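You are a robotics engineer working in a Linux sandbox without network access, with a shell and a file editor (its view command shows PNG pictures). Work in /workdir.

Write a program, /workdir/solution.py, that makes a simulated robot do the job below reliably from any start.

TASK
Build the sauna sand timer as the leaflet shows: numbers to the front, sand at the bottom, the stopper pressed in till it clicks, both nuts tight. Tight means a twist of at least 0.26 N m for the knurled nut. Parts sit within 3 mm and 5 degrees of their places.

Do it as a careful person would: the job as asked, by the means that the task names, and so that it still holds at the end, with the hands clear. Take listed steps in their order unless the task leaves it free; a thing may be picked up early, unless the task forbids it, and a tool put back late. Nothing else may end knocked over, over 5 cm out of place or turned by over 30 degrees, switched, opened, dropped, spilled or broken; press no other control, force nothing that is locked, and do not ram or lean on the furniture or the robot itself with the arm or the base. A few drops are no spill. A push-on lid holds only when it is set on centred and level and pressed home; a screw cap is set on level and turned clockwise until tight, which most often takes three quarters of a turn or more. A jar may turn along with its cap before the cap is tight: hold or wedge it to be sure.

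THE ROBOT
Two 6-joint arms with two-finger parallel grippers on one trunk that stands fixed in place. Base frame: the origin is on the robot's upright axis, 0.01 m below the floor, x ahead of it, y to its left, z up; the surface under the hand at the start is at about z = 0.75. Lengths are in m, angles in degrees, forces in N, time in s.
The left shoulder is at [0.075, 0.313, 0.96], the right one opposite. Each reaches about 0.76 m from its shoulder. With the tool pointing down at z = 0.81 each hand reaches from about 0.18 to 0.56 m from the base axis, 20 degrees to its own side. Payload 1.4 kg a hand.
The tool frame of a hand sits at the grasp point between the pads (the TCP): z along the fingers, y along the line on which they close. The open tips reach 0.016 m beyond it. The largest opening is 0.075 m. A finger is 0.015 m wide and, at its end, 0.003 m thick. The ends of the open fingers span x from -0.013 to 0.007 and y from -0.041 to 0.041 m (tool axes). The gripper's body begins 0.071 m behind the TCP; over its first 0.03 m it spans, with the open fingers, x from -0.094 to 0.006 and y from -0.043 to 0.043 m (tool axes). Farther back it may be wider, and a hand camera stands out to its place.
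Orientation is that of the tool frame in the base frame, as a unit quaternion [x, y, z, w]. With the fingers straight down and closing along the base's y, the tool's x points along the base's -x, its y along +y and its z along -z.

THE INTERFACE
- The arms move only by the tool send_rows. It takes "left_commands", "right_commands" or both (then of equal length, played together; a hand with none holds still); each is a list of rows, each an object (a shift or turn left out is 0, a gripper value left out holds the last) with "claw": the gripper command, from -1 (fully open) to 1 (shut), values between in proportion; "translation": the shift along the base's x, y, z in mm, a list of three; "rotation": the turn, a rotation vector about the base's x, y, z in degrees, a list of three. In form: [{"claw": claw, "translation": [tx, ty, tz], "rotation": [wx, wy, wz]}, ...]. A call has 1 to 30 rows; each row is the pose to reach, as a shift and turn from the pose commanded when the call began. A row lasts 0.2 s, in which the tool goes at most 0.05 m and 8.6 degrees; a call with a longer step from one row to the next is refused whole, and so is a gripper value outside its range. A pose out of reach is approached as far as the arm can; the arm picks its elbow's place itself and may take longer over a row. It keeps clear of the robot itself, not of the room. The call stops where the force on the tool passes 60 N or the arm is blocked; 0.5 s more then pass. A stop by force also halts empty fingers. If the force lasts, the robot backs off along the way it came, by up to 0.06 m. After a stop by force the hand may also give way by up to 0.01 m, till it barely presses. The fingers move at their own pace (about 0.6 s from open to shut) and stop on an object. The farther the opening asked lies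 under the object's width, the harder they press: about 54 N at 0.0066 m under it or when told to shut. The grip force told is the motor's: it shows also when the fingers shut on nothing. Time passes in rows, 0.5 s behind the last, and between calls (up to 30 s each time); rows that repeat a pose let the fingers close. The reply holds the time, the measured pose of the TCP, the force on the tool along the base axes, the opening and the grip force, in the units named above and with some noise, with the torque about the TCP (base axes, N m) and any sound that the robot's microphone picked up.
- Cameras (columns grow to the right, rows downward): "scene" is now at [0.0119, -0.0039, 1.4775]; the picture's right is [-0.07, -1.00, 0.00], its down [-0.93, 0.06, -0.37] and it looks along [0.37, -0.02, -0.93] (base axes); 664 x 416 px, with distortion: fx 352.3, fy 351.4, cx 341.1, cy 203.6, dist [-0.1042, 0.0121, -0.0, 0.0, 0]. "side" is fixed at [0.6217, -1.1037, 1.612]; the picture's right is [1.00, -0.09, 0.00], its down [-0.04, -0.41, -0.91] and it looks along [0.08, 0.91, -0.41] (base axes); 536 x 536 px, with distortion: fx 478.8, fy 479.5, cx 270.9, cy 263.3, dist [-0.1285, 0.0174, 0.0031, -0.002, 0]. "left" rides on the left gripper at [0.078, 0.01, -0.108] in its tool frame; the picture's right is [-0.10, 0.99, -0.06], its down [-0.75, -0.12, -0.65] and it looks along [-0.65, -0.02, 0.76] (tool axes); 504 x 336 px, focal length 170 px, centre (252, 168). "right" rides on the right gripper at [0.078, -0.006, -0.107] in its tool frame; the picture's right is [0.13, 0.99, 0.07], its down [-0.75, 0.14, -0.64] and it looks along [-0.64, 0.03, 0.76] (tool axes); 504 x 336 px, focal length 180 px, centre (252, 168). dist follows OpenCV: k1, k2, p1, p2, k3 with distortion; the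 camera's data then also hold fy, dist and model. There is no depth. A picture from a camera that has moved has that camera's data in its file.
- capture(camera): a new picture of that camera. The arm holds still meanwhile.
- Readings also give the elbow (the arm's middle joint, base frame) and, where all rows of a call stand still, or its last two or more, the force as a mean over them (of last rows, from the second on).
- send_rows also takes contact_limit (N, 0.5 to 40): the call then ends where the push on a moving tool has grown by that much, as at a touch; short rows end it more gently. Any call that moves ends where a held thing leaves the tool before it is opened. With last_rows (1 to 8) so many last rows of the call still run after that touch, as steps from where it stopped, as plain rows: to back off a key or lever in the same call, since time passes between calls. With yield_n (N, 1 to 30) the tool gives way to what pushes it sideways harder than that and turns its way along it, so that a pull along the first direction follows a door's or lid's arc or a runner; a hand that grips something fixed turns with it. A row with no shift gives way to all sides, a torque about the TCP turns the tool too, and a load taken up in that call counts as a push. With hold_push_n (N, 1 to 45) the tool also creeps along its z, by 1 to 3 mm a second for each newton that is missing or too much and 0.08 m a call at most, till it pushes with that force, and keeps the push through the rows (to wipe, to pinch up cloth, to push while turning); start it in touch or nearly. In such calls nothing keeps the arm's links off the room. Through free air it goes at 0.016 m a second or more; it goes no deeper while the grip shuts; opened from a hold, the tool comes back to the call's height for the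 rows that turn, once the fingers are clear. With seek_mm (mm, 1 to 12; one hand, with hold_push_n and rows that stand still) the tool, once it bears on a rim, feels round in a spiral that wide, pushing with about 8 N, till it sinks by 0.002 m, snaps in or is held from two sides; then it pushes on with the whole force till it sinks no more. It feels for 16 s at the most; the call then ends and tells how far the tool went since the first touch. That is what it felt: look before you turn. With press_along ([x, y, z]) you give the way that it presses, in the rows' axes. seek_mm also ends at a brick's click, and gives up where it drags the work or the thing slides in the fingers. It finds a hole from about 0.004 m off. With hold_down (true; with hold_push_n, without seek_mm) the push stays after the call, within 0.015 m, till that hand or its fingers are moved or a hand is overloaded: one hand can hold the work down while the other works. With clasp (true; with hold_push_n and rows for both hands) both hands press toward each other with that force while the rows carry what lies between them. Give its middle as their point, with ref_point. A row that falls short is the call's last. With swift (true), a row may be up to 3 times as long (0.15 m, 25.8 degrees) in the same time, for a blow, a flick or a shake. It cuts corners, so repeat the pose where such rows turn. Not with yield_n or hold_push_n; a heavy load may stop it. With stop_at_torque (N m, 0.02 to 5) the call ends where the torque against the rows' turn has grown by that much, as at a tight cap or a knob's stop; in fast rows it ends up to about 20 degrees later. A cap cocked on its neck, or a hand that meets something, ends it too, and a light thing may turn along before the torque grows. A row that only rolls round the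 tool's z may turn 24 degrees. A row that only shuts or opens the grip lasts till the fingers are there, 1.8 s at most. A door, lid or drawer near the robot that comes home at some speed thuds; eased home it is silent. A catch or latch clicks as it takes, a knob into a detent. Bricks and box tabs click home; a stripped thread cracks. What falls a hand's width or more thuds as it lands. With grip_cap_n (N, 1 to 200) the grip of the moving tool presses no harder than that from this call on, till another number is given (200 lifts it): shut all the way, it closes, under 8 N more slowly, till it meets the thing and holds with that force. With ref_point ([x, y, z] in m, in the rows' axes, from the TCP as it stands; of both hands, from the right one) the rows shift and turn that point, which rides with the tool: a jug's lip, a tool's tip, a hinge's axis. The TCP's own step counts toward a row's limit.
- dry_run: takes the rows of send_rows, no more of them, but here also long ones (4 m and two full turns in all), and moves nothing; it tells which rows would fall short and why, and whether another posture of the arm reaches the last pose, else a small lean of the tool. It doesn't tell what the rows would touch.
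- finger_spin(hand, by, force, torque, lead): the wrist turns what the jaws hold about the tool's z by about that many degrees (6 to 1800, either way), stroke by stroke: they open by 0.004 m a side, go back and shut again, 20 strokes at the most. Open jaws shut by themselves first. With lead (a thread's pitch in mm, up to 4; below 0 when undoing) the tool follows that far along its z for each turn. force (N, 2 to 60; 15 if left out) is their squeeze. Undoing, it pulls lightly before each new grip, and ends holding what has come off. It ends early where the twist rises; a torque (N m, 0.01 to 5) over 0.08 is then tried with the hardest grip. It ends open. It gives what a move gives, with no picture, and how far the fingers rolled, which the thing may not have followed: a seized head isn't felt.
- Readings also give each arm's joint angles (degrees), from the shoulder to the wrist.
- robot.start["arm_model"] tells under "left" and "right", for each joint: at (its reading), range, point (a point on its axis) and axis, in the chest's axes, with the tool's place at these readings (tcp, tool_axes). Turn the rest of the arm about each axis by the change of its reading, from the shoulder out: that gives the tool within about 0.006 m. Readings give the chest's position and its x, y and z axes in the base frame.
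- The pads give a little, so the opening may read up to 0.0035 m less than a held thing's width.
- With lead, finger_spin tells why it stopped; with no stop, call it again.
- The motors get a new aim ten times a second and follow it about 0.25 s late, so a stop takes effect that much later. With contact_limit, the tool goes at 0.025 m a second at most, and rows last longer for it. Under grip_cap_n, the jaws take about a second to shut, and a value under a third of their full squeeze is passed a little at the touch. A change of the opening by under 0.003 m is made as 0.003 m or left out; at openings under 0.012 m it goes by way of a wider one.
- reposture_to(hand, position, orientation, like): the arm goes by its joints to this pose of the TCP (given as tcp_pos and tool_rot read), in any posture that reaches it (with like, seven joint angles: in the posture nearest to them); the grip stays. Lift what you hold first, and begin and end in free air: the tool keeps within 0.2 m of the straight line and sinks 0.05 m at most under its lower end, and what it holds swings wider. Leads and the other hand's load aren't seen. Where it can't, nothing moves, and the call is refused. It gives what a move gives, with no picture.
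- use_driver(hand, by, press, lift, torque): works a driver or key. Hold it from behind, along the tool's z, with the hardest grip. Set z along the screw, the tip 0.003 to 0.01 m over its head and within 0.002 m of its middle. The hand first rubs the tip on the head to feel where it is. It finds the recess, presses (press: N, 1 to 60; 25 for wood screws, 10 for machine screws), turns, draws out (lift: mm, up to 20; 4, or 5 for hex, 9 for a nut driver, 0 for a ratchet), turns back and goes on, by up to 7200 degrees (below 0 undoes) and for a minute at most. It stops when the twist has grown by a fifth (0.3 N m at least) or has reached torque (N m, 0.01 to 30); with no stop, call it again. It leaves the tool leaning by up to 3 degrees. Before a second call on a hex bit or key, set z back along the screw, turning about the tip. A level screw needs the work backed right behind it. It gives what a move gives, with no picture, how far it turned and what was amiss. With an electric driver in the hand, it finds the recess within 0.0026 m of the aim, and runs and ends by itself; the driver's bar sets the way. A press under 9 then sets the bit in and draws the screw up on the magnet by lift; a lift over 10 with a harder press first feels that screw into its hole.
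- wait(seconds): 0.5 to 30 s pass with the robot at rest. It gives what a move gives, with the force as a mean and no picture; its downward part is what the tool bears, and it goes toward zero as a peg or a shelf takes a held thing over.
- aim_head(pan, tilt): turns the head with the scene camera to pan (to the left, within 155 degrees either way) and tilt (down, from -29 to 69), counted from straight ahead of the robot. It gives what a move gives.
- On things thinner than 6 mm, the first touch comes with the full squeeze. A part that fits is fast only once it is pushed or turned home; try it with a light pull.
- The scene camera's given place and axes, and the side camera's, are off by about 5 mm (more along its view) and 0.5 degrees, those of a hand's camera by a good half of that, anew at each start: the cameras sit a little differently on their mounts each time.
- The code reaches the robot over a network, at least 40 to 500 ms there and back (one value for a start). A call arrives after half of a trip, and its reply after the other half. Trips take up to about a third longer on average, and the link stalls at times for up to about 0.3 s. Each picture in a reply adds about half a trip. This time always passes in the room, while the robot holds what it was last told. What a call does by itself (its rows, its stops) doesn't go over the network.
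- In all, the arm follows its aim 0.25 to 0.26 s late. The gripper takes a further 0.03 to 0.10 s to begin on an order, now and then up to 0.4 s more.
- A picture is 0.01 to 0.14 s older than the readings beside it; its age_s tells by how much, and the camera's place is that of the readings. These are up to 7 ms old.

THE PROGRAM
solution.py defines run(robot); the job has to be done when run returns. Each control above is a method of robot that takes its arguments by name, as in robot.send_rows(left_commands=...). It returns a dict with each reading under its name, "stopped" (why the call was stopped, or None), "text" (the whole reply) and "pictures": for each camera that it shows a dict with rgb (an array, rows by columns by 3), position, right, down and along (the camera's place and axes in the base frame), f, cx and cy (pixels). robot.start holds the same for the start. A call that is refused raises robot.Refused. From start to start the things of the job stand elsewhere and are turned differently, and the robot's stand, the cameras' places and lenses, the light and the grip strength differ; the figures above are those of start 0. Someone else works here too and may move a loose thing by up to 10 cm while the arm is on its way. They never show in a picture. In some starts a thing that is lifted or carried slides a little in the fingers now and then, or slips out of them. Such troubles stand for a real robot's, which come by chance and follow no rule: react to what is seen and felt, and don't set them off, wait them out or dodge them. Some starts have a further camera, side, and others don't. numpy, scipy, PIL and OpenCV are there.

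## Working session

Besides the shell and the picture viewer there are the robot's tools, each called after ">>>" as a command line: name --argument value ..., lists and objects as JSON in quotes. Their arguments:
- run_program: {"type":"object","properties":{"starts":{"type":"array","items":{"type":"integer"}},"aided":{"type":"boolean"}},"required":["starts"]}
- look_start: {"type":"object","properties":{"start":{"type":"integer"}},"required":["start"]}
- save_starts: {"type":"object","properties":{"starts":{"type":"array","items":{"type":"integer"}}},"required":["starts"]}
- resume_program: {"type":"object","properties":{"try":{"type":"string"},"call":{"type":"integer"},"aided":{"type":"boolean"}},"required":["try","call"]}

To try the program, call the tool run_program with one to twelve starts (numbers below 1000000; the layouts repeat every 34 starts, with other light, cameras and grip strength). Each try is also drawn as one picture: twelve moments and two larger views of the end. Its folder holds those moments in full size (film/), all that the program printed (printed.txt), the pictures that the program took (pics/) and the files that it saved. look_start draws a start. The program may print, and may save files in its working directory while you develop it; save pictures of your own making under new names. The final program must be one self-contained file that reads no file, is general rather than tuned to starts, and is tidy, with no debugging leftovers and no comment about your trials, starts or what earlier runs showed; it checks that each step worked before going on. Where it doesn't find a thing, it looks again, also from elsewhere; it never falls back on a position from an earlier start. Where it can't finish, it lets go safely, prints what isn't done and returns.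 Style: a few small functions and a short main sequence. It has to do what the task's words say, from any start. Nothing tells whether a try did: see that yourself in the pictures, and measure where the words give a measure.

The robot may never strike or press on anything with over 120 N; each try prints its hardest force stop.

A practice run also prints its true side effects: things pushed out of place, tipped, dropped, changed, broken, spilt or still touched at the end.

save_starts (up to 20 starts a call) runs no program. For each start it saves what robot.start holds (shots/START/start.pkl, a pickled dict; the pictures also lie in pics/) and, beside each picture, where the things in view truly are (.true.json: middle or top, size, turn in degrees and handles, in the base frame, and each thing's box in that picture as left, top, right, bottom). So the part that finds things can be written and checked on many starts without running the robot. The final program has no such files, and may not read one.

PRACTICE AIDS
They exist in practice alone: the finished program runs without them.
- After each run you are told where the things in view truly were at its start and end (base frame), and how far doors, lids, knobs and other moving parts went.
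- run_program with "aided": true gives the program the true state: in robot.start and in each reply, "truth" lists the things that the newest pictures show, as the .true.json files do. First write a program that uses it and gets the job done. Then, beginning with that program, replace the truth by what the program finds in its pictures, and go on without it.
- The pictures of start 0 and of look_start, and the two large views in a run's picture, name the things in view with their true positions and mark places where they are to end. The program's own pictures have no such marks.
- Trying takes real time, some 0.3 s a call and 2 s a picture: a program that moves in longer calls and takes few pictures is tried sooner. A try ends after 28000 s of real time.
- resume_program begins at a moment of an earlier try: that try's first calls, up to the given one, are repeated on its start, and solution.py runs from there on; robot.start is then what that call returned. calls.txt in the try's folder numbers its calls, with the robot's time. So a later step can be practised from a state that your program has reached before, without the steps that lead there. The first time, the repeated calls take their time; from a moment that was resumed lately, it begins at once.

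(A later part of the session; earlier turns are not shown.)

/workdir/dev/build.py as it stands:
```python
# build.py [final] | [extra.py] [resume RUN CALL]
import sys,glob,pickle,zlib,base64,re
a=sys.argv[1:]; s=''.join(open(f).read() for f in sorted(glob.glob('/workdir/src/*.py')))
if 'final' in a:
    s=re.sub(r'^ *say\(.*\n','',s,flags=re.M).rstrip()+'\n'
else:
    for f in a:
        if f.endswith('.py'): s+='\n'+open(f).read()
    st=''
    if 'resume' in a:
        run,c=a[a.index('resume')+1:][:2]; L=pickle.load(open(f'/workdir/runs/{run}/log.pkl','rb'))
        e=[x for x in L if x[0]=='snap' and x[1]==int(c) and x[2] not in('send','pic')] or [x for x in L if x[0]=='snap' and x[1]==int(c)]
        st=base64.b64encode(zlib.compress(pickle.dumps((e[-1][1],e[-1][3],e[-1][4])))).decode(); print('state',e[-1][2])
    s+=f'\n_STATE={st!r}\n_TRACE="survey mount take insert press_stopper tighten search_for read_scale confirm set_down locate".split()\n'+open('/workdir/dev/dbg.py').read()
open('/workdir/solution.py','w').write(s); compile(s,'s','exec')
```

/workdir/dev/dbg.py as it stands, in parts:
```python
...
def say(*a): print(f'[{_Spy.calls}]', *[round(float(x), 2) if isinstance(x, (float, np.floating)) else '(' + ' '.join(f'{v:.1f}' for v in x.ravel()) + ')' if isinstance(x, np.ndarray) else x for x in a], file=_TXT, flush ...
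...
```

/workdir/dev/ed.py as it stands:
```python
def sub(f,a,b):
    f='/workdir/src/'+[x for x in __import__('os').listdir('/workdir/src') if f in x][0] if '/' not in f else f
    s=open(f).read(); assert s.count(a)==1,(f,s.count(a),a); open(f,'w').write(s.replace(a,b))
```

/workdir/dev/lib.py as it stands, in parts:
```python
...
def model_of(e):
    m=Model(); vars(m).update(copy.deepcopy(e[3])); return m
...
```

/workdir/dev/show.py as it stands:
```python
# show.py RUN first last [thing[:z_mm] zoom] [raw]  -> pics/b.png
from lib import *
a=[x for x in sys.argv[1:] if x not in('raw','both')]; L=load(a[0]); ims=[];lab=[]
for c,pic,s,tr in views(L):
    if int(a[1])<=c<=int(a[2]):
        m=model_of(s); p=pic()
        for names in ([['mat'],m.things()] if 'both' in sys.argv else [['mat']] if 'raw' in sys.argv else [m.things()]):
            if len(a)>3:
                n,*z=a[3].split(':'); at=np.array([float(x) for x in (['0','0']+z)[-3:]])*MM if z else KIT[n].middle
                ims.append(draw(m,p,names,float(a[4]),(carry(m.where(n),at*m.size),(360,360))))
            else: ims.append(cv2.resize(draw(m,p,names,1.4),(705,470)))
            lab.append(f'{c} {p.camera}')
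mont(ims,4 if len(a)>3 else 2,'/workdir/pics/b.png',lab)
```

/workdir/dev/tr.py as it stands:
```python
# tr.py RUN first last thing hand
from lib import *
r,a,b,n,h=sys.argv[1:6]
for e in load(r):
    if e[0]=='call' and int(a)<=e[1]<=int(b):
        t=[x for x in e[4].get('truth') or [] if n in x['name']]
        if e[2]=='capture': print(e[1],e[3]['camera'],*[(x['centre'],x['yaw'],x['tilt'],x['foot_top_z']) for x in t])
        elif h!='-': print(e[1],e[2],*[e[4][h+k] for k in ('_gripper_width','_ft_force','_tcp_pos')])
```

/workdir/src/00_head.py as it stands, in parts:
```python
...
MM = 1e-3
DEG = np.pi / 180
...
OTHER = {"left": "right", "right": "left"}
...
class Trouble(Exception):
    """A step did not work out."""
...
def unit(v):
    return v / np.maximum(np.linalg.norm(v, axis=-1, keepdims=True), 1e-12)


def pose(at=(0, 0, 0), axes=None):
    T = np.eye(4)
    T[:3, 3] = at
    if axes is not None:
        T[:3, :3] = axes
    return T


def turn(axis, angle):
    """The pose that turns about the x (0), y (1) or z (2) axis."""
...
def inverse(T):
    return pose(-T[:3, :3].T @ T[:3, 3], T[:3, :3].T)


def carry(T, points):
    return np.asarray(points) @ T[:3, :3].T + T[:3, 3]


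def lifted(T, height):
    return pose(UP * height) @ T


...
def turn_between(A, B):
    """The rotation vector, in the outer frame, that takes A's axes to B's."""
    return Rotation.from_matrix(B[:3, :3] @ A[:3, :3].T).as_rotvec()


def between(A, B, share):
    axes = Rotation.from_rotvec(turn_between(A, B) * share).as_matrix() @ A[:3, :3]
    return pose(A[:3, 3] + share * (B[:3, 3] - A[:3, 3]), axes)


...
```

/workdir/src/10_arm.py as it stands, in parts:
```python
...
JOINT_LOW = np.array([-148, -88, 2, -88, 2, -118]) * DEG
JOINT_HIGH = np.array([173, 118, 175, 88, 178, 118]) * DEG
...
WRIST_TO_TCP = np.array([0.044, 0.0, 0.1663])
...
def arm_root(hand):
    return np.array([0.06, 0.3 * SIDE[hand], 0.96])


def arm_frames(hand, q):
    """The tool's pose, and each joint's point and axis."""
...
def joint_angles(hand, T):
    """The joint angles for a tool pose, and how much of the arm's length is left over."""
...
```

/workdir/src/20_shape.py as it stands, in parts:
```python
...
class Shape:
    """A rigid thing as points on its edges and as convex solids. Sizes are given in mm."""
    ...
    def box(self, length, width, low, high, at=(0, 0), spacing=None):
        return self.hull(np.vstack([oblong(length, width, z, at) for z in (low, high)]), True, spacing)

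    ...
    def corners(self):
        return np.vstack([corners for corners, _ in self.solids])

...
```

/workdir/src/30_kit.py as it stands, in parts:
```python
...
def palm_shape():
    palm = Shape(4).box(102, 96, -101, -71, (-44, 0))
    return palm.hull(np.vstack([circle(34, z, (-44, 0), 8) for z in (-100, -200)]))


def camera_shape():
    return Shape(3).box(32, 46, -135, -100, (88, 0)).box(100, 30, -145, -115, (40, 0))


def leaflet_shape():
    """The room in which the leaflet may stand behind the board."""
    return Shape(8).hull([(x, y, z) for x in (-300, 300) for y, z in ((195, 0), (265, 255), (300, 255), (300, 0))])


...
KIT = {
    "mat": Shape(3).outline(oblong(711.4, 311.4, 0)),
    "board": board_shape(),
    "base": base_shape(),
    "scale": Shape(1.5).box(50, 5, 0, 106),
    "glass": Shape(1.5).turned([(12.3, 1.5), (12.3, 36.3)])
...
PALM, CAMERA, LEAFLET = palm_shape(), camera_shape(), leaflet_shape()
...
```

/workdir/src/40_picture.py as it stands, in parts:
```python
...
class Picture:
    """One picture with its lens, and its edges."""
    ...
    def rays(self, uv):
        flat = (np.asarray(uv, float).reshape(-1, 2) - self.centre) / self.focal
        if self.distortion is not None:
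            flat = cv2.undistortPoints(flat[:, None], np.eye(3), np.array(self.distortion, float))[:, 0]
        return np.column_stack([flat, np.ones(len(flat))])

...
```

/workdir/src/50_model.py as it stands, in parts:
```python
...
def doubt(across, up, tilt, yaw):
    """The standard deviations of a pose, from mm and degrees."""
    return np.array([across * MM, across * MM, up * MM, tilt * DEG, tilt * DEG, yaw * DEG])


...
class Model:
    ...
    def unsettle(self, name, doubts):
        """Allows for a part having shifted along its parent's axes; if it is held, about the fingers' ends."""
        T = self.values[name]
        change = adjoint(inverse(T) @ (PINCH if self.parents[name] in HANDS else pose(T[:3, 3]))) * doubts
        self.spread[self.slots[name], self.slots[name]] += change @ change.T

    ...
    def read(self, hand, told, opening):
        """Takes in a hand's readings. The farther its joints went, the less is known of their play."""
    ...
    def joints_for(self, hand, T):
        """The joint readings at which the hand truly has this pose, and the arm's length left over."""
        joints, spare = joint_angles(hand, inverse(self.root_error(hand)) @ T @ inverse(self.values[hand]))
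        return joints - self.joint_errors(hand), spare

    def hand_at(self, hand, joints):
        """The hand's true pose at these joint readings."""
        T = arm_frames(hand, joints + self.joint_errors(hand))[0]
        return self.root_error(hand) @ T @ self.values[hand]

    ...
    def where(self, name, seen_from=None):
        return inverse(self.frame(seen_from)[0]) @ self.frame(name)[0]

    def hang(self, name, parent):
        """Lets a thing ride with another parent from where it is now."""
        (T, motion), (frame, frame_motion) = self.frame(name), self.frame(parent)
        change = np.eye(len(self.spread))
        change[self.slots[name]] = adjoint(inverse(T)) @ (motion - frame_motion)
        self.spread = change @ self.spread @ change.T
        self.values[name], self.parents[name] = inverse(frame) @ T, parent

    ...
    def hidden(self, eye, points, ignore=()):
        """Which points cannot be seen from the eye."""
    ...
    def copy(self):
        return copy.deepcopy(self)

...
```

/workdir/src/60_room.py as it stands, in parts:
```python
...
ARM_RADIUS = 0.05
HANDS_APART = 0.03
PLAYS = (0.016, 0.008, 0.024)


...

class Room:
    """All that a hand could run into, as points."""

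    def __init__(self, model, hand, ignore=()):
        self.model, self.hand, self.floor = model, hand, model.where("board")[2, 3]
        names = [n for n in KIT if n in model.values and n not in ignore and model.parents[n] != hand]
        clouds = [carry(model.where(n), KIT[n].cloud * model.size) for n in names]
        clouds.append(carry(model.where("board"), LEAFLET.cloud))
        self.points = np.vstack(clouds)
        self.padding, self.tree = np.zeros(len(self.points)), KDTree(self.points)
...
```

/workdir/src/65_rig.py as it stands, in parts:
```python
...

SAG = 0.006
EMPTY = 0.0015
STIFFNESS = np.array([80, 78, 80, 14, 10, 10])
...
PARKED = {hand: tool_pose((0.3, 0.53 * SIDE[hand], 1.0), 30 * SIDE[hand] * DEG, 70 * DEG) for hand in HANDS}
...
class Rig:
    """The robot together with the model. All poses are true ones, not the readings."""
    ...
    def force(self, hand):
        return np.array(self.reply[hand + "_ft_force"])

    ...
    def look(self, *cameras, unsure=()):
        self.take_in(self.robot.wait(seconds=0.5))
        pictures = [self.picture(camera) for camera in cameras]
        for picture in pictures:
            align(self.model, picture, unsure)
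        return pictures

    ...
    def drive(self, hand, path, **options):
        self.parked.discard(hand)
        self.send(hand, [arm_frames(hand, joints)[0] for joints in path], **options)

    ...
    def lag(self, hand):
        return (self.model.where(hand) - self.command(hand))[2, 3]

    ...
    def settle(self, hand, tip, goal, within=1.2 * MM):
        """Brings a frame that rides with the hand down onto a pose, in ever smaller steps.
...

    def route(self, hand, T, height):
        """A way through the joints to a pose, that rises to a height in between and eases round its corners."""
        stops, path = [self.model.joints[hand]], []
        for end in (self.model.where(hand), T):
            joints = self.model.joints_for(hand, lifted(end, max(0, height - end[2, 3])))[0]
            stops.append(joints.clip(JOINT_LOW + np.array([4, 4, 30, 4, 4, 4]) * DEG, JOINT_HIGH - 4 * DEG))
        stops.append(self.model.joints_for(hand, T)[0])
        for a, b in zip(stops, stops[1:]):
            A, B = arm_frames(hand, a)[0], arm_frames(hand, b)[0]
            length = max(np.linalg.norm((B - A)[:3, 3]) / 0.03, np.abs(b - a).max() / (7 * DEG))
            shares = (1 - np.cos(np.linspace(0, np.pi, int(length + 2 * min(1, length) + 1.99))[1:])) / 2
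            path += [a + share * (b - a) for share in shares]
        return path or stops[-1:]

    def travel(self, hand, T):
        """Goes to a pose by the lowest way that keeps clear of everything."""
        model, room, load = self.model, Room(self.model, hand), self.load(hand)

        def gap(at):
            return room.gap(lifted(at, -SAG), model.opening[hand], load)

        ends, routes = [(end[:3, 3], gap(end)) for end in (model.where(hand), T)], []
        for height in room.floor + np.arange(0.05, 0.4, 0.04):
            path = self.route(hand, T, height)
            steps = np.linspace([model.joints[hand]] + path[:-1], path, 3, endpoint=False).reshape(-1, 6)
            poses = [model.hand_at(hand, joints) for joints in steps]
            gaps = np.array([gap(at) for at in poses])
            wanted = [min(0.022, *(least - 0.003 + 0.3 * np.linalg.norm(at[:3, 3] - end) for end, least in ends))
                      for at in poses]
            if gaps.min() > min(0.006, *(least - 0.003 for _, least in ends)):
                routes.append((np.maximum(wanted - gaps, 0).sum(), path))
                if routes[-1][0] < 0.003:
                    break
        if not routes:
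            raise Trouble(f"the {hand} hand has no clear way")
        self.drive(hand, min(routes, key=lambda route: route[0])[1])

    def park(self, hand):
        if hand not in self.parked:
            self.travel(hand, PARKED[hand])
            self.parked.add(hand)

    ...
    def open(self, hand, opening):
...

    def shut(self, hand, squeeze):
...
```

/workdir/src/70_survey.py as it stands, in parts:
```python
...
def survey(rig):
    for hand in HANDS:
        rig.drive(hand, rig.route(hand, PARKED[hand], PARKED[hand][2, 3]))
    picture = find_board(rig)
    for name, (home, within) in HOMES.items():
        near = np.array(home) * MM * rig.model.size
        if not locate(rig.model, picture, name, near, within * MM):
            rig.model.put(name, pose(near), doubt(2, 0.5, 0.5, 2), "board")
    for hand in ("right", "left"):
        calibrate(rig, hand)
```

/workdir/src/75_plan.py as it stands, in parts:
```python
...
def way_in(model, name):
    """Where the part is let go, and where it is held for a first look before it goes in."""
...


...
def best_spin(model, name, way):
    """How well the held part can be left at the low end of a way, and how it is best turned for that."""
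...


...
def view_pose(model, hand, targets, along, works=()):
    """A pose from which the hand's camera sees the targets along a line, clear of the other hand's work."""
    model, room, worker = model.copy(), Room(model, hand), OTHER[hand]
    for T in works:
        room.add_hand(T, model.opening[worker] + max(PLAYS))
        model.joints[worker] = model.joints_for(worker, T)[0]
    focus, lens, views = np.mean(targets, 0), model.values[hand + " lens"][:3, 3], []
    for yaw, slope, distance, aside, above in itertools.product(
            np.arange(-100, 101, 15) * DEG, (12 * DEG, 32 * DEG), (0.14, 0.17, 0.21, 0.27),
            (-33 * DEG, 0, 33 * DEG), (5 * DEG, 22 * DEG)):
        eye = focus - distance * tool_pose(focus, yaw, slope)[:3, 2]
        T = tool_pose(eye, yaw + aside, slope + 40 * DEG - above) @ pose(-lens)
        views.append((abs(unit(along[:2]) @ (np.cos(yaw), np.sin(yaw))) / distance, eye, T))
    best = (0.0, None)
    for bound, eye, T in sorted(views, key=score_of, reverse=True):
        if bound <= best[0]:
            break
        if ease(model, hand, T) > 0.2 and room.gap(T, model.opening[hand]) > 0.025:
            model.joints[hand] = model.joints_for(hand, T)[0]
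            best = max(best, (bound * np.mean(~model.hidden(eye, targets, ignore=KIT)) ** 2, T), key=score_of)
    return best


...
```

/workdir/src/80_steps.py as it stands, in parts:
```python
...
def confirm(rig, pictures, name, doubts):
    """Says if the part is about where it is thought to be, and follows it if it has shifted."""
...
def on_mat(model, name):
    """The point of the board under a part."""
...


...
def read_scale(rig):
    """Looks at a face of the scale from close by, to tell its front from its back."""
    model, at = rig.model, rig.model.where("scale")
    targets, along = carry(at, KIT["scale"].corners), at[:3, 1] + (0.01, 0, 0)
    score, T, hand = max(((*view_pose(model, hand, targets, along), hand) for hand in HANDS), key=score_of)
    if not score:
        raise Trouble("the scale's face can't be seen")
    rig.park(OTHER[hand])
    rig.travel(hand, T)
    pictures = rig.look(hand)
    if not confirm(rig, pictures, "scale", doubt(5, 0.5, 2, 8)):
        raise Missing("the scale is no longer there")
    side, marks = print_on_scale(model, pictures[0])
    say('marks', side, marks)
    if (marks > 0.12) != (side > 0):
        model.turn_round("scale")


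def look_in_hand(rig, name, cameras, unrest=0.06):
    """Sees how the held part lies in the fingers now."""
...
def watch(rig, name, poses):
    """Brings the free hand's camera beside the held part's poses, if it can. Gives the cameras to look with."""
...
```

View /workdir/pics/b.png

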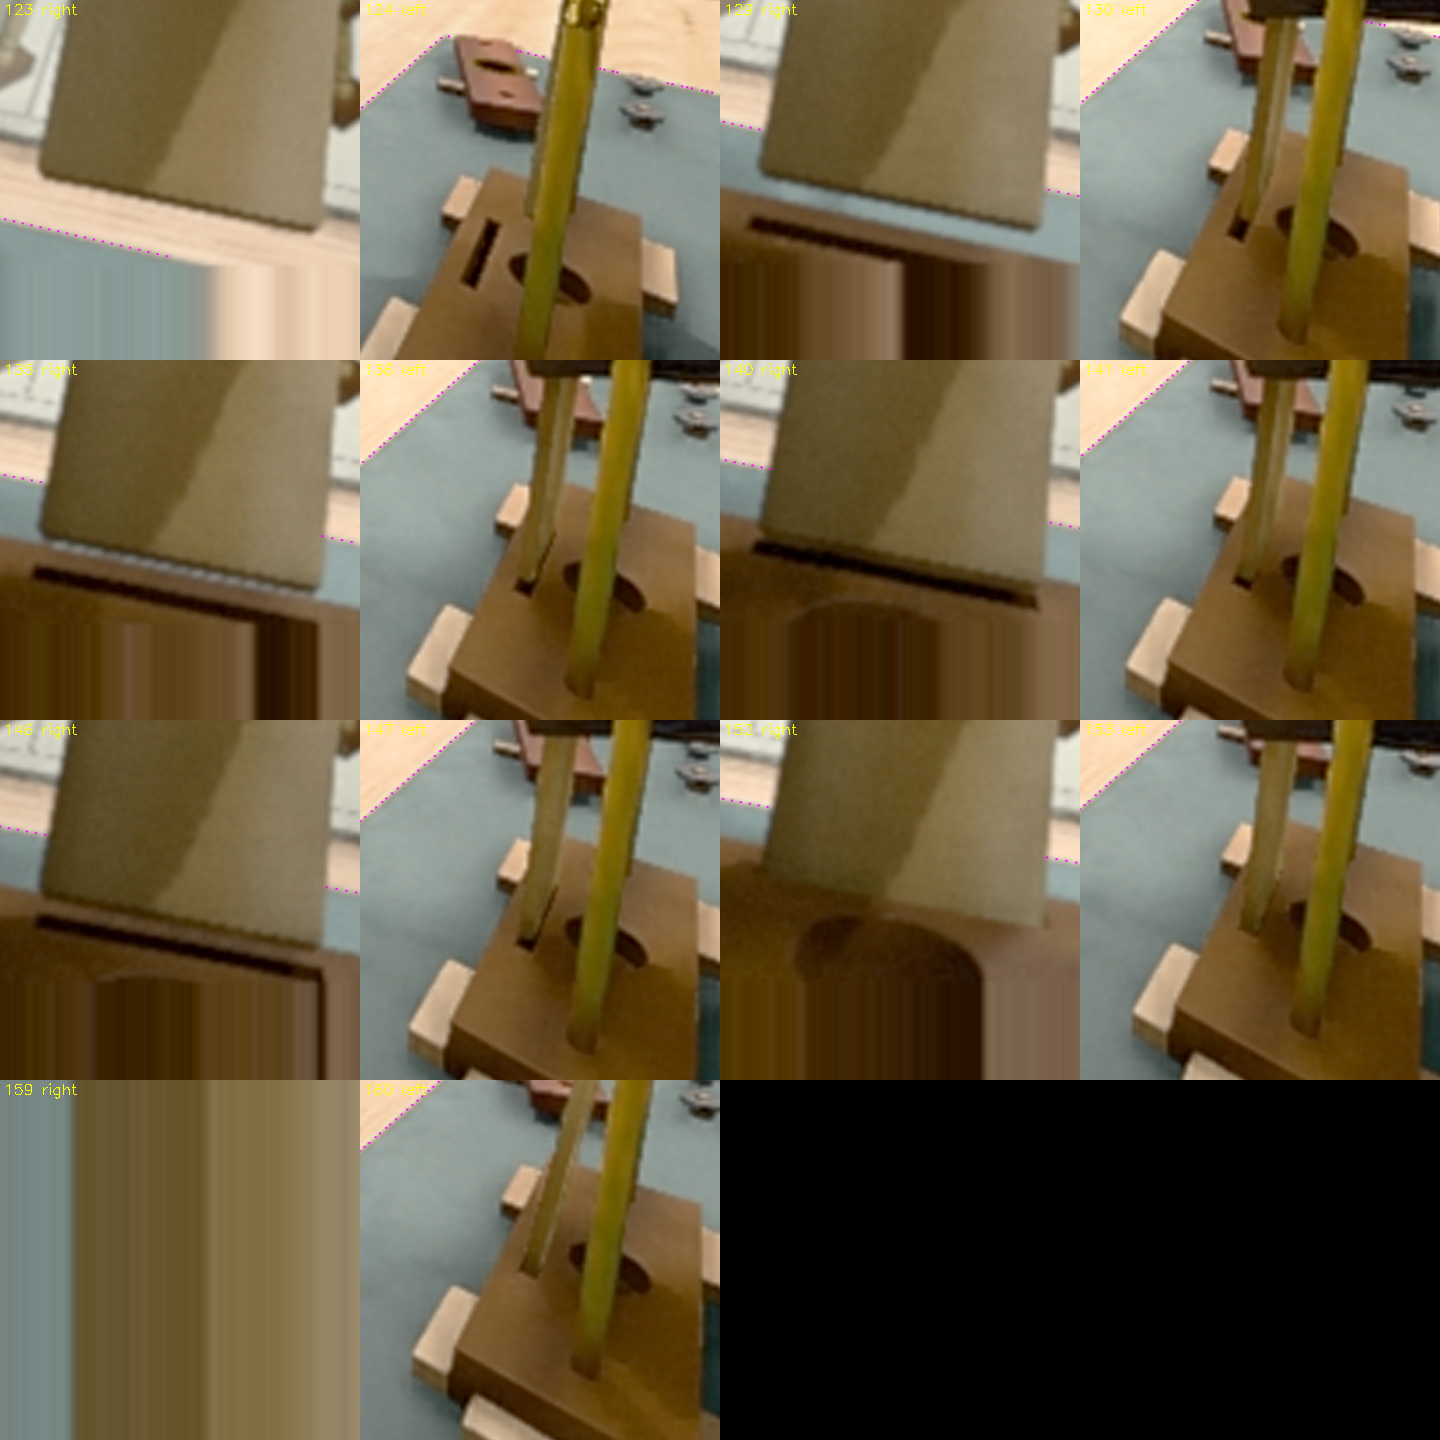

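```bash
cd /workdir/dev && export OMP_NUM_THREADS=1 OPENBLAS_NUM_THREADS=1 && cat >> lib.py <<'E'
def rig_at(L,c,tag=None):
    e=[x for x in L if x[0]=='snap' and x[1]==c and (tag is None or x[2].startswith(tag))][-1]
    rig=Rig.__new__(Rig); rig.model=model_of(e); vars(rig).update(copy.deepcopy(e[4])); rig.drive=lambda h,p,**k: print('drive',h,len(p)); return rig
def why(rig,hand,T):
    model,room,load=rig.model,Room(rig.model,hand),rig.load(hand)
    gap=lambda at,l=load: room.gap(lifted(at,-SAG),model.opening[hand],l)
    print('ends',[(e[:3,3],gap(e),gap(e,None)) for e in (model.where(hand),T)])
    for height in room.floor+np.arange(0.05,0.4,0.04):
        path=rig.route(hand,T,height); print(round(height-room.floor,2),[int(1000*gap(model.hand_at(hand,j))) for j in path])
E
cat > t1.py <<'E'
from lib import *
rig=rig_at(load('28'),184); m=rig.model
sc,spin=best_spin(m,'glass',way_in(m,'glass')); why(rig,'left',way_in(m,'glass')[1]@spin@inverse(m.values['glass']))
L=load('1'); rig=rig_at(L,44); m=rig.model
rig.travel=lambda h,T: why(rig,h,T)
watch(rig,'scale',[m.where('board')@pose((-.07,-.09,0))@turn(2,60*DEG)])
E
python t1.py
```

```text
ends [(array([0.5098, 0.1726, 0.8813]), np.float64(0.0069859991098291906), 0.03), (array([ 0.441 , -0.0012,  0.903 ]), np.float64(0.008705028837131035), np.float64(0.018823786111051732))]
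0.05 [6, 5, 6, 17, 8, -1, -5, 0, 6, 8]
0.09 [6, 5, 6, 17, 8, -1, -5, 0, 6, 8]
0.13 [9, 9, 7, 8, 17, 8, -1, -5, 0, 6, 8]
0.17 [11, 26, 30, 30, 30, 30, 30, 30, 27, 2, -5, 0, 6, 8, 8, 8, 8]
0.21 [13, 30, 30, 30, 30, 30, 30, 30, 30, 30, 2, -5, 0, 6, 8, 8, 7, 7, 8, 8]
0.25 [11, 27, 30, 30, 30, 30, 30, 30, 30, 30, 30, 30, 3, 2, 12, 27, 30, 30, 11, 4, 5, 7, 8]
0.29 [11, 28, 30, 30, 30, 30, 30, 30, 30, 30, 30, 30, 30, 30, 30, 30, 30, 30, 30, 30, 30, 7, 0, 4, 7, 8]
0.33 [11, 28, 30, 30, 30, 30, 30, 30, 30, 30, 30, 30, 30, 30, 27, 17, 11, 23, 28, 25, 18, 7, 1, 0, 2, 5, 7, 8]
0.37 [9, 17, 30, 30, 30, 30, 30, 30, 30, 30, 30, 30, 30, 30, 30, 30, 30, 30, 30, 30, 30, 29, 30, 30, 30, 28, 8, 0, 1, 4, 7, 8]
view 3.693316902528198
ends [(array([ 0.3044, -0.5329,  0.9987]), 0.03, 0.03), (array([0.3029, 0.0761, 0.8194]), np.float64(0.020416281856839087), np.float64(0.020416281856839087))]
0.05 [30, 30, 30, 30, 30, 30, 30, 30, 30, 30, 30, 30, 30, 12, -24, -54, -48, -50, -34, -8, 8, 23, 21, 20]
0.09 [30, 30, 30, 30, 30, 30, 30, 30, 30, 30, 30, 30, 30, 8, -15, -43, -55, -50, -31, -11, 8, 23, 28, 29, 29, 20]
0.13 [30, 30, 30, 30, 30, 30, 30, 30, 30, 30, 30, 30, 30, 9, -15, -37, -50, -50, -33, -9, 0, 4, 6, 7, 10, 21, 28, 20]
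0.17 [30, 30, 30, 30, 30, 30, 30, 30, 30, 30, 30, 30, 30, -1, -28, -48, -49, -34, -34, -28, -23, -17, -15, -10, 0, 8, 23, 26, 20]
0.21 [30, 30, 30, 30, 30, 30, 30, 30, 30, 30, 30, 30, 30, 19, -10, -37, -44, -37, -36, -41, -44, -43, -37, -34, -33, -26, -7, 3, 21, 26, 20]
0.25 [30, 30, 30, 30, 30, 30, 30, 30, 30, 30, 30, 30, 30, 30, 1, -22, -34, -34, -39, -43, -48, -46, -43, -37, -35, -36, -37, -39, -24, -9, 6, 24, 25, 20]
0.29 [30, 30, 30, 30, 30, 30, 30, 30, 30, 30, 30, 30, 30, 30, 30, 30, 30, 30, -1, -31, -36, -43, -55, -68, -69, -69, -73, -61, -51, -52, -53, -52, -41, -28, -14, 6, 25, 24, 20]
0.33 [30, 30, 30, 30, 30, 30, 30, 30, 30, 30, 30, 30, 30, 30, 30, 30, 30, 30, 30, 30, 7, -17, -20, -39, -47, -63, -61, -67, -62, -57, -48, -45, -46, -46, -46, -31, -17, 2, 23, 24, 20]
0.37 [30, 30, 30, 30, 30, 30, 30, 30, 30, 30, 30, 30, 30, 30, 30, 30, 30, 30, 30, 30, 30, 30, 15, -6, -18, -38, -50, -49, -56, -63, -60, -52, -47, -44, -47, -43, -43, -42, -27, -12, 6, 25, 24, 20]
```

```bash
cd /workdir/dev && export OMP_NUM_THREADS=1 OPENBLAS_NUM_THREADS=1 && cat > e1.py <<'E'
from ed import sub
s=open('/workdir/src/65_rig.py').read()
a=s.index('    def route(self'); b=s.index('    def park(self')
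s=s[:a]+'''    def travel(self, hand, T):
        path = Room(self.model, hand).way_to(T, self.load(hand))
        if not path:
            raise Trouble(f"the {hand} hand has no clear way")
        self.drive(hand, path)

'''+s[b:]
s=s.replace('SAG = 0.006\n','')
open('/workdir/src/65_rig.py','w').write(s)
sub('room','HANDS_APART = 0.03\n','HANDS_APART = 0.03\nSAG = 0.006\n')
sub('room','''class Room:
''','''def route(model, hand, T, height, back=0.0):
    """A way through the joints to a pose, that rises to a height, draws back and eases round its corners."""
    def drawn_back(at, distance):
        return pose(distance * unit((arm_root(hand) - carry(at, -WRIST_TO_TCP)) * (1, 1, 0))) @ at

    def joints(at):
        lacking = max(0.0, 0.006 - model.joints_for(hand, at)[1])
        return model.joints_for(hand, drawn_back(at, 1.5 * lacking))[0].clip(JOINT_LOW + 3 * DEG, JOINT_HIGH - 3 * DEG)

    start, path = model.where(hand), []
    up, over = (lifted(end, max(0, height - end[2, 3])) for end in (start, T))
    stops = [start, up, drawn_back(up, back), drawn_back(over, back), over, T]
    for leg, (A, B) in enumerate(zip(stops, stops[1:])):
        a, b = joints(A), joints(B)
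        length = max(np.linalg.norm((B - A)[:3, 3]) / 0.03, np.abs(b - a).max() / (7 * DEG))
        shares = (1 - np.cos(np.linspace(0, np.pi, int(length + 2 * min(1, length) + 1.99))[1:])) / 2
        path += [a + share * (b - a) if leg == 2 else joints(between(A, B, share)) for share in shares]
    return path or [joints(T)]


class Room:
''')
s=open('/workdir/src/60_room.py').read().rstrip()+'''

    def way_to(self, T, load=None):
        """The shortest way to a pose that keeps well clear of everything, or else clearest; None if there is none."""
        model, hand = self.model, self.hand

        def gap(at):
            return self.gap(lifted(at, -SAG), model.opening[hand], load)

        def crowding(path, limit):
            total = 0.0
            for joints in np.linspace([model.joints[hand]] + path[:-1], path, 3, endpoint=False).reshape(-1, 6)[::-1]:
                at = model.hand_at(hand, joints)
                free = gap(at)
                wanted = min(0.022, *(least + 0.3 * np.linalg.norm(at[:3, 3] - end) for end, least in ends))
                total += max(0.0, wanted - free)
                if total >= limit or free < min(0.006, *(least for _, least in ends)):
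                    return np.inf
            return total

        ends, best = [(end[:3, 3], gap(end) - 0.003) for end in (model.where(hand), T)], (np.inf, None)
        for back, height in itertools.product((0, 0.08), self.floor + np.arange(0.05, 0.4, 0.04)):
            path = route(model, hand, T, height, back)
            best = min(best, (crowding(path, best[0]), path), key=score_of)
            if best[0] < 0.003:
                break
        return best[1]


'''
open('/workdir/src/60_room.py','w').write(s)
sub('survey','rig.route(hand, PARKED','route(rig.model, hand, PARKED')
sub('plan','''    model, room, worker = model.copy(), Room(model, hand), OTHER[hand]
''','''    room, model, worker = Room(model, hand), model.copy(), OTHER[hand]
''')
sub('plan','''            best = max(best, (bound * np.mean(~model.hidden(eye, targets, ignore=KIT)) ** 2, T), key=score_of)
''','''            score = bound * np.mean(~model.hidden(eye, targets, ignore=KIT)) ** 2
            if score > best[0] and room.way_to(T):
                best = (score, T)
''')
sub('steps','marks > 0.12','marks > 0.05')
s=open('lib.py').read().replace('rig.route(hand,T,height)','route(model,hand,T,height)'); open('lib.py','w').write(s)
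E
python e1.py; cat > t1.py <<'E'
from lib import *
rig=rig_at(load('28'),184); m=rig.model
sc,spin=best_spin(m,'glass',way_in(m,'glass')); t=time.time(); rig.travel('left',way_in(m,'glass')[1]@spin@inverse(m.values['glass'])); print(time.time()-t)
for r,c,sp in (('1',44,pose((-.07,-.09,0))@turn(2,60*DEG)),('28',44,pose((0,-.09,0))@turn(2,90*DEG))):
    L=load(r); rig=rig_at(L,c); m=rig.model
    t=time.time(); print(watch(rig,'scale',[m.where('board')@sp]),time.time()-t)
E
python t1.py
```

```text
drive left 23
1.4383373260498047
view 3.4957294900527343
drive right 36
['left', 'right'] 1.9792132377624512
view 0.0
['left'] 0.7098469734191895
```

```bash
cd /workdir/dev && export OMP_NUM_THREADS=1 OPENBLAS_NUM_THREADS=1 && python - <<'E'
from ed import sub
sub('plan','(12 * DEG, 32 * DEG), (0.14, 0.17, 0.21, 0.27),','(12 * DEG, 32 * DEG), (0.14, 0.17, 0.21, 0.27, 0.35),')
E
cat > m3.py <<'E'
def run(robot):
    rig = Rig(robot); model = rig.model; hand, name = 'left', 'scale'
    def state(tag):
        E = inverse(model.where('board') @ spot) @ model.where(name)
        say(tag, E[:3, 3] / MM, turn_between(np.eye(4), E) / DEG, rig.force(hand), rig.lag(hand) / MM, model.opening[hand] / MM, rig.reply[hand + '_finger_force'])
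    spot = pose((-.07, -.09, 0)) @ turn(2, 60 * DEG)
    cameras = watch(rig, name, [model.where(name)])
    state('before')
    look_in_hand(rig, name, cameras, 0.15); state('two')
    for tilt in (0, 0, 0.5, -0.5, 1, -1, 1.5, -1.5, 2, -2):
        spot = pose(on_mat(model, name)) @ turn(2, 60 * DEG)
        rig.settle(hand, model.values[name], lifted(model.where('board') @ spot @ turn(0, tilt * DEG), 0.008))
        rig.settle(hand, model.values[name], lifted(model.where('board') @ spot @ turn(0, tilt * DEG), 0.0005), 3 * MM)
        look_in_hand(rig, name, cameras); state(f'held {tilt}')
        rig.shut(hand, 2); state('light')
        model.hang(name, 'board')
        rig.open(hand, model.opening[hand] + 0.006); state('open')
        model.unsettle(name, doubt(1, 1, 1, 1))
        ok = confirm(rig, rig.look(*cameras), name, doubt(2, 1, 2, 2)); state(f'free {ok}')
        if not ok: break
        rig.shut(hand, 7); rig.shut(hand, 35); model.hang(name, hand)
        look_in_hand(rig, name, cameras, 0.15); state('again')
E
cd .. && python dev/build.py dev/m3.py resume 030_start1 71
```

```text
state confirm scale
```

>>> resume_program --try "030_start1" --call 71 --aided true

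```text
start 1: the program ran to its end; ended at 203 s after 18 calls; force stops 0; side effects: none; picture: runs/031_start1/film.png
truly, at the start (base frame, m): minute scale middle [0.584, 0.251, 0.796], turned 95.0 degrees; sand glass middle [0.593, 0.144, 0.801], turned -163.0 degrees; spindle middle [0.456, 0.214, 0.791], turned 103.0 degrees; spindle middle [0.471, 0.124, 0.791], turned -25.0 degrees; timer crossbar middle [0.635, -0.281, 0.757], turned -85.0 degrees; timer washer middle [0.542, -0.286, 0.752], turned -71.0 degrees; timer washer middle [0.548, -0.353, 0.752], turned 90.0 degrees; rubber stopper middle [0.485, -0.227, 0.753], turned -138.0 degrees; knurled nut middle [0.458, -0.275, 0.751], turned 154.0 degrees; knurled nut middle [0.459, -0.386, 0.751], turned 35.0 degrees
truly, at the end (base frame, m): minute scale middle [0.401, -0.038, 0.744], turned -24.0 degrees; sand glass middle [0.593, 0.144, 0.801], turned -163.0 degrees; spindle middle [0.456, 0.214, 0.791], turned 103.0 degrees; spindle middle [0.471, 0.124, 0.791], turned -25.0 degrees; timer crossbar middle [0.635, -0.281, 0.757], turned -85.0 degrees; timer washer middle [0.542, -0.286, 0.752], turned -71.0 degrees; timer washer middle [0.548, -0.353, 0.752], turned 90.0 degrees; rubber stopper middle [0.485, -0.227, 0.753], turned -138.0 degrees; knurled nut middle [0.458, -0.275, 0.751], turned 154.0 degrees; knurled nut middle [0.459, -0.386, 0.751], turned 35.0 degrees; sand timer kit board middle [0.521, -0.05, 0.751], turned -85.0 degrees; timer base middle [0.553, -0.047, 0.814], turned -85.0 degrees; timer leaflet middle [0.855, 0.002, 0.863], turned -103.0 degrees
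```

```bash
cd /workdir; d=$(ls -d runs/*_start1 | tail -1); grep -v -e confirm -e settle -e sight $d/log.txt | cut -c1-150; cd dev; python tr.py 1 0 999 scale - | grep left
```

```text
[71] view 3.51
[73] TEXT ["right hand out of reach, approached as far as the arm can: row 13 (row 13: the arm would meet the robot's body; short by 0.018 m and 0.0 d
[75] before (-0.9 -0.0 0.0) (-0.1 -0.1 0.2) (-0.5 0.3 -0.7) 6.07 48.7 30.5
[77] two (-0.5 0.6 0.2) (0.2 -0.2 0.4) (-1.1 0.0 1.6) 6.07 48.7 31.1
[85] held 0 (0.3 -0.7 1.1) (-0.2 0.1 0.1) (0.6 0.3 0.8) 7.08 48.4 31.3
[86] light (0.5 -1.1 -0.4) (-0.3 0.1 0.1) (-0.2 -0.1 0.9) 5.78 49.0 6.3
[87] open (0.5 -1.1 -0.4) (-0.3 0.1 0.1) (1.0 -1.1 -0.7) 3.69 54.9 0.0
[89] free False (-1.0 -4.3 2.2) (-5.9 1.1 -0.5) (1.9 -0.7 1.1) 3.69 54.9 0.0
[89] cpu 4
77 left ([0.423, 0.013, 0.795], -24.0, 1, [0.742, 0.847])
85 left ([0.424, 0.013, 0.795], -25.0, 1, [0.743, 0.848])
89 left ([0.401, -0.038, 0.744], -24.0, 90, [0.742, 0.747])
```

```bash
cd /workdir/dev && export OMP_NUM_THREADS=1 OPENBLAS_NUM_THREADS=1 && grep -h -o "would meet[^]]*" ../runs/*/log.txt | cut -c1-400; cat > t1.py <<'E'
from lib import *
L=load('1')
for i,e in enumerate(L):
    if e[0]=='call' and e[1]==73:
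        s=L[i-1]; A=s[4]['aim']['right']; m=model_of(s); room=Room(m,'right')
        for j,r in enumerate(e[3]['right_commands']):
            T=pose(A[:3,3]+np.array(r['translation'])*MM,Rotation.from_rotvec(np.array(r['rotation'])*DEG).as_matrix()@A[:3,:3])
            q=joint_angles('right',T)[0]; P=arm_frames('right',q)[1]
            print(j+1,T[:3,3].round(3),(q/DEG).round(),P[2].round(2),P[3].round(2),P[4].round(2),carry(T,(.088,0,-.118)).round(2),round(room.gap(m.hand_at('right',q),.075),3))
        print(e[4]['right_tcp_pos'],e[4]['right_joint angles'])
E
python t1.py
```

```text
would meet the other arm; short by 0.022 m and 2.0 degrees)'
would meet the other arm; short by 0.01 m and 1.0 degrees)'
would meet the robot's body; short by 0.018 m and 0.0 degrees)"Traceback (most recent call last):
  File "/workdir/dev/t1.py", line 5, in <module>
    s=L[i-1]; A=s[4]['aim']['right']; m=model_of(s); room=Room(m,'right')
                ~~~~^^^^^^^
KeyError: 'aim'
```

View /workdir/start0/pics/000_side.png

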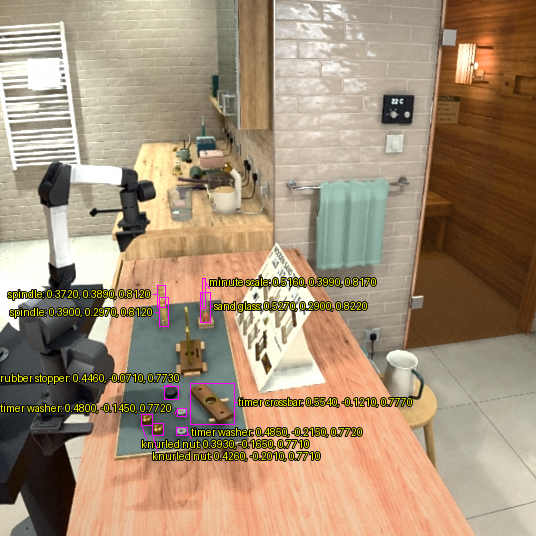

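```bash
cd /workdir/dev && export OMP_NUM_THREADS=1 OPENBLAS_NUM_THREADS=1 && cat > t1.py <<'E'
from lib import *
p=Picture('scene',start(0)['pictures']['scene'])
for uv in ((102,268),(547,238),(85,408),(590,372)):
    r=p.rays(uv)[0]@p.told_pose[:3,:3].T; print(p.told_pose[:3,3]+r*(0.893-p.told_pose[2,3])/r[2])
L=load('1')
A=[e for e in L if e[0]=='snap' and e[2]=='send'][0]; m=model_of(A); A=A[4]['aim']['right']; room=Room(m,'right')
for i,e in enumerate(L):
    if e[0]=='call' and e[1] in(72,73):
        for j,r in enumerate(e[3]['right_commands']):
            T=pose(A[:3,3]+np.array(r['translation'])*MM,Rotation.from_rotvec(np.array(r['rotation'])*DEG).as_matrix()@A[:3,:3])
            q=joint_angles('right',T)[0]; P=arm_frames('right',q)[1]
            if e[1]==73: print(j+1,T[:3,3].round(3),(q/DEG).round(),P[2].round(2),P[3].round(2),P[4].round(2),carry(T,(.088,0,-.118)).round(2),round(room.gap(m.hand_at('right',q),.075),3))
        A=T
        print(e[4]['right_tcp_pos'],e[4]['right_joint angles'])
E
python t1.py
```

```text
[0.151  0.4057 0.893 ]
[ 0.154  -0.3825  0.893 ]
[-0.0748  0.4047  0.893 ]
[-0.0738 -0.4002  0.893 ]
[0.3071, -0.0763, 0.9203] [60.6, 5.8, 0.0, 120.3, 39.8, 142.1, 70.2]
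1 [ 0.293 -0.056  0.92 ] [ 66.   7. 121.  38. 146.  74.] [ 0.08 -0.25  1.22] [ 0.17 -0.04  1.12] [ 0.18 -0.03  1.05] [ 0.15 -0.02  0.91] 0.022
2 [ 0.28  -0.041  0.919] [ 70.   7. 121.  38. 148.  77.] [ 0.08 -0.25  1.22] [ 0.16 -0.03  1.11] [ 0.16 -0.02  1.04] [ 0.14 -0.01  0.91] 0.03
3 [ 0.272 -0.032  0.919] [ 72.   8. 122.  37. 149.  79.] [ 0.08 -0.25  1.22] [ 0.15 -0.03  1.11] [ 0.15 -0.01  1.04] [ 0.13 -0.    0.9 ] 0.03
4 [ 0.269 -0.029  0.919] [ 73.   8. 122.  37. 150.  80.] [ 0.08 -0.25  1.22] [ 0.14 -0.03  1.11] [ 0.15 -0.01  1.04] [0.13 0.   0.9 ] 0.03
5 [ 0.271 -0.024  0.919] [ 73.   9. 121.  37. 150.  79.] [ 0.08 -0.24  1.22] [ 0.14 -0.02  1.11] [ 0.15 -0.01  1.04] [0.13 0.01 0.9 ] 0.03
6 [ 0.275 -0.01   0.919] [ 73.  12. 117.  38. 150.  80.] [ 0.08 -0.23  1.22] [ 0.15 -0.01  1.11] [0.15 0.01 1.04] [0.13 0.02 0.9 ] 0.03
7 [0.281 0.009 0.919] [ 73.  16. 112.  39. 150.  80.] [ 0.09 -0.21  1.21] [0.15 0.01 1.11] [0.16 0.03 1.04] [0.14 0.04 0.9 ] 0.03
8 [0.287 0.028 0.919] [ 73.  20. 106.  40. 150.  80.] [ 0.09 -0.19  1.21] [0.16 0.03 1.11] [0.16 0.04 1.04] [0.14 0.06 0.9 ] 0.03
9 [0.291 0.042 0.919] [ 73.  23. 102.  42. 150.  80.] [ 0.1  -0.18  1.2 ] [0.16 0.04 1.11] [0.17 0.06 1.04] [0.15 0.07 0.9 ] 0.027
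10 [0.292 0.047 0.919] [ 73.  24. 101.  42. 150.  80.] [ 0.1  -0.18  1.2 ] [0.17 0.05 1.11] [0.17 0.06 1.04] [0.15 0.08 0.9 ] 0.022
11 [0.292 0.047 0.913] [ 73.  25. 102.  41. 150.  80.] [ 0.1  -0.18  1.2 ] [0.17 0.05 1.1 ] [0.17 0.06 1.03] [0.15 0.08 0.89] 0.022
12 [0.292 0.047 0.895] [ 73.  26. 104.  37. 150.  80.] [ 0.1  -0.17  1.2 ] [0.17 0.05 1.09] [0.17 0.06 1.01] [0.15 0.08 0.88] 0.029
13 [0.292 0.048 0.87 ] [ 73.  29. 106.  32. 150.  80.] [ 0.1  -0.16  1.19] [0.17 0.05 1.06] [0.17 0.06 0.99] [0.15 0.08 0.85] 0.03
14 [0.292 0.048 0.846] [ 73.  32. 108.  28. 150.  80.] [ 0.11 -0.15  1.18] [0.16 0.05 1.04] [0.17 0.06 0.97] [0.15 0.08 0.83] 0.03
15 [0.292 0.048 0.828] [ 73.  34. 109.  24. 150.  80.] [ 0.11 -0.14  1.18] [0.16 0.05 1.02] [0.17 0.06 0.95] [0.15 0.08 0.81] 0.03
16 [0.292 0.048 0.822] [ 73.  35. 109.  23. 150.  80.] [ 0.11 -0.14  1.18] [0.16 0.05 1.01] [0.17 0.06 0.94] [0.15 0.08 0.8 ] 0.026
[0.291, 0.0481, 0.8931] [73.0, 25.8, 0.0, 104.0, 36.4, 148.6, 79.3]
```

```bash
cd /workdir/dev && export OMP_NUM_THREADS=1 OPENBLAS_NUM_THREADS=1 && python - <<'E'
from ed import sub
sub('kit','PALM, CAMERA, LEAFLET = palm_shape(), camera_shape(), leaflet_shape()\n','PALM, CAMERA, LEAFLET = palm_shape(), camera_shape(), leaflet_shape()\nCHEST = Shape(8).box(40, 800, 860, 960, (140, 0))\n')
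sub('room','''        clouds.append(carry(model.where("board"), LEAFLET.cloud))
        self.points = np.vstack(clouds)
''','''        self.points = np.vstack([*clouds, carry(model.where("board"), LEAFLET.cloud), CHEST.cloud])
''')
E
cd .. && python dev/build.py dev/m3.py resume 030_start1 71
```

```text
state confirm scale
```

>>> resume_program --try "030_start1" --call 71 --aided true

```text
start 1: the program ran to its end; ended at 194 s after 20 calls; force stops 0; side effects: none; picture: runs/032_start1/film.png
truly, at the start (base frame, m): minute scale middle [0.584, 0.251, 0.796], turned 95.0 degrees; sand glass middle [0.593, 0.144, 0.801], turned -163.0 degrees; spindle middle [0.456, 0.214, 0.791], turned 103.0 degrees; spindle middle [0.471, 0.124, 0.791], turned -25.0 degrees; timer crossbar middle [0.635, -0.281, 0.757], turned -85.0 degrees; timer washer middle [0.542, -0.286, 0.752], turned -71.0 degrees; timer washer middle [0.548, -0.353, 0.752], turned 90.0 degrees; rubber stopper middle [0.485, -0.227, 0.753], turned -138.0 degrees; knurled nut middle [0.458, -0.275, 0.751], turned 154.0 degrees; knurled nut middle [0.459, -0.386, 0.751], turned 35.0 degrees
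truly, at the end (base frame, m): minute scale middle [0.4, -0.039, 0.744], turned -25.0 degrees; sand glass middle [0.593, 0.144, 0.801], turned -163.0 degrees; spindle middle [0.456, 0.214, 0.791], turned 103.0 degrees; spindle middle [0.471, 0.124, 0.791], turned -25.0 degrees; timer crossbar middle [0.635, -0.281, 0.757], turned -85.0 degrees; timer washer middle [0.542, -0.286, 0.752], turned -71.0 degrees; timer washer middle [0.548, -0.353, 0.752], turned 90.0 degrees; rubber stopper middle [0.485, -0.227, 0.753], turned -138.0 degrees; knurled nut middle [0.458, -0.275, 0.751], turned 154.0 degrees; knurled nut middle [0.459, -0.386, 0.751], turned 35.0 degrees; sand timer kit board middle [0.521, -0.05, 0.751], turned -85.0 degrees; timer base middle [0.553, -0.047, 0.814], turned -85.0 degrees; timer leaflet middle [0.855, 0.002, 0.863], turned -103.0 degrees
```

```bash
cd /workdir; d=$(ls -d runs/*_start1 | tail -1); grep -v -e confirm -e settle -e sight $d/log.txt | cut -c1-150; cd dev; python tr.py 1 0 999 scale - | grep left
```

```text
[71] view 1.59
[73] before (-0.7 -0.0 0.0) (-0.1 -0.1 0.2) (-0.2 1.3 1.5) 6.07 48.7 31.0
[76] two (-0.5 0.9 0.2) (0.4 -0.3 0.4) (-0.8 0.0 0.8) 6.07 48.7 30.8
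[86] held 0 (0.7 -0.6 0.3) (0.4 -0.0 0.1) (-1.3 0.6 1.3) 6.46 48.7 30.9
[87] light (0.7 -0.6 0.2) (0.4 -0.0 0.1) (-0.6 0.8 -0.4) 6.36 49.0 6.2
[88] open (0.7 -0.6 0.2) (0.4 -0.0 0.1) (-0.3 0.3 0.5) 6.45 54.9 0.0
[91] free False (-1.3 -2.2 2.3) (-4.7 1.9 1.3) (0.6 0.2 0.4) 6.46 54.9 0.0
[91] cpu 3
75 left ([0.423, 0.013, 0.795], -24.0, 1, [0.742, 0.847])
85 left ([0.424, 0.012, 0.795], -25.0, 1, [0.743, 0.847])
90 left ([0.4, -0.039, 0.744], -25.0, 90, [0.742, 0.747])
```

```bash
cd /workdir/dev && export OMP_NUM_THREADS=1 OPENBLAS_NUM_THREADS=1 && python show.py 1 85 86 && cp ../pics/b.png ../pics/a.png && python show.py 1 85 86 scale 4.5 both
```

```text
(no output)
```

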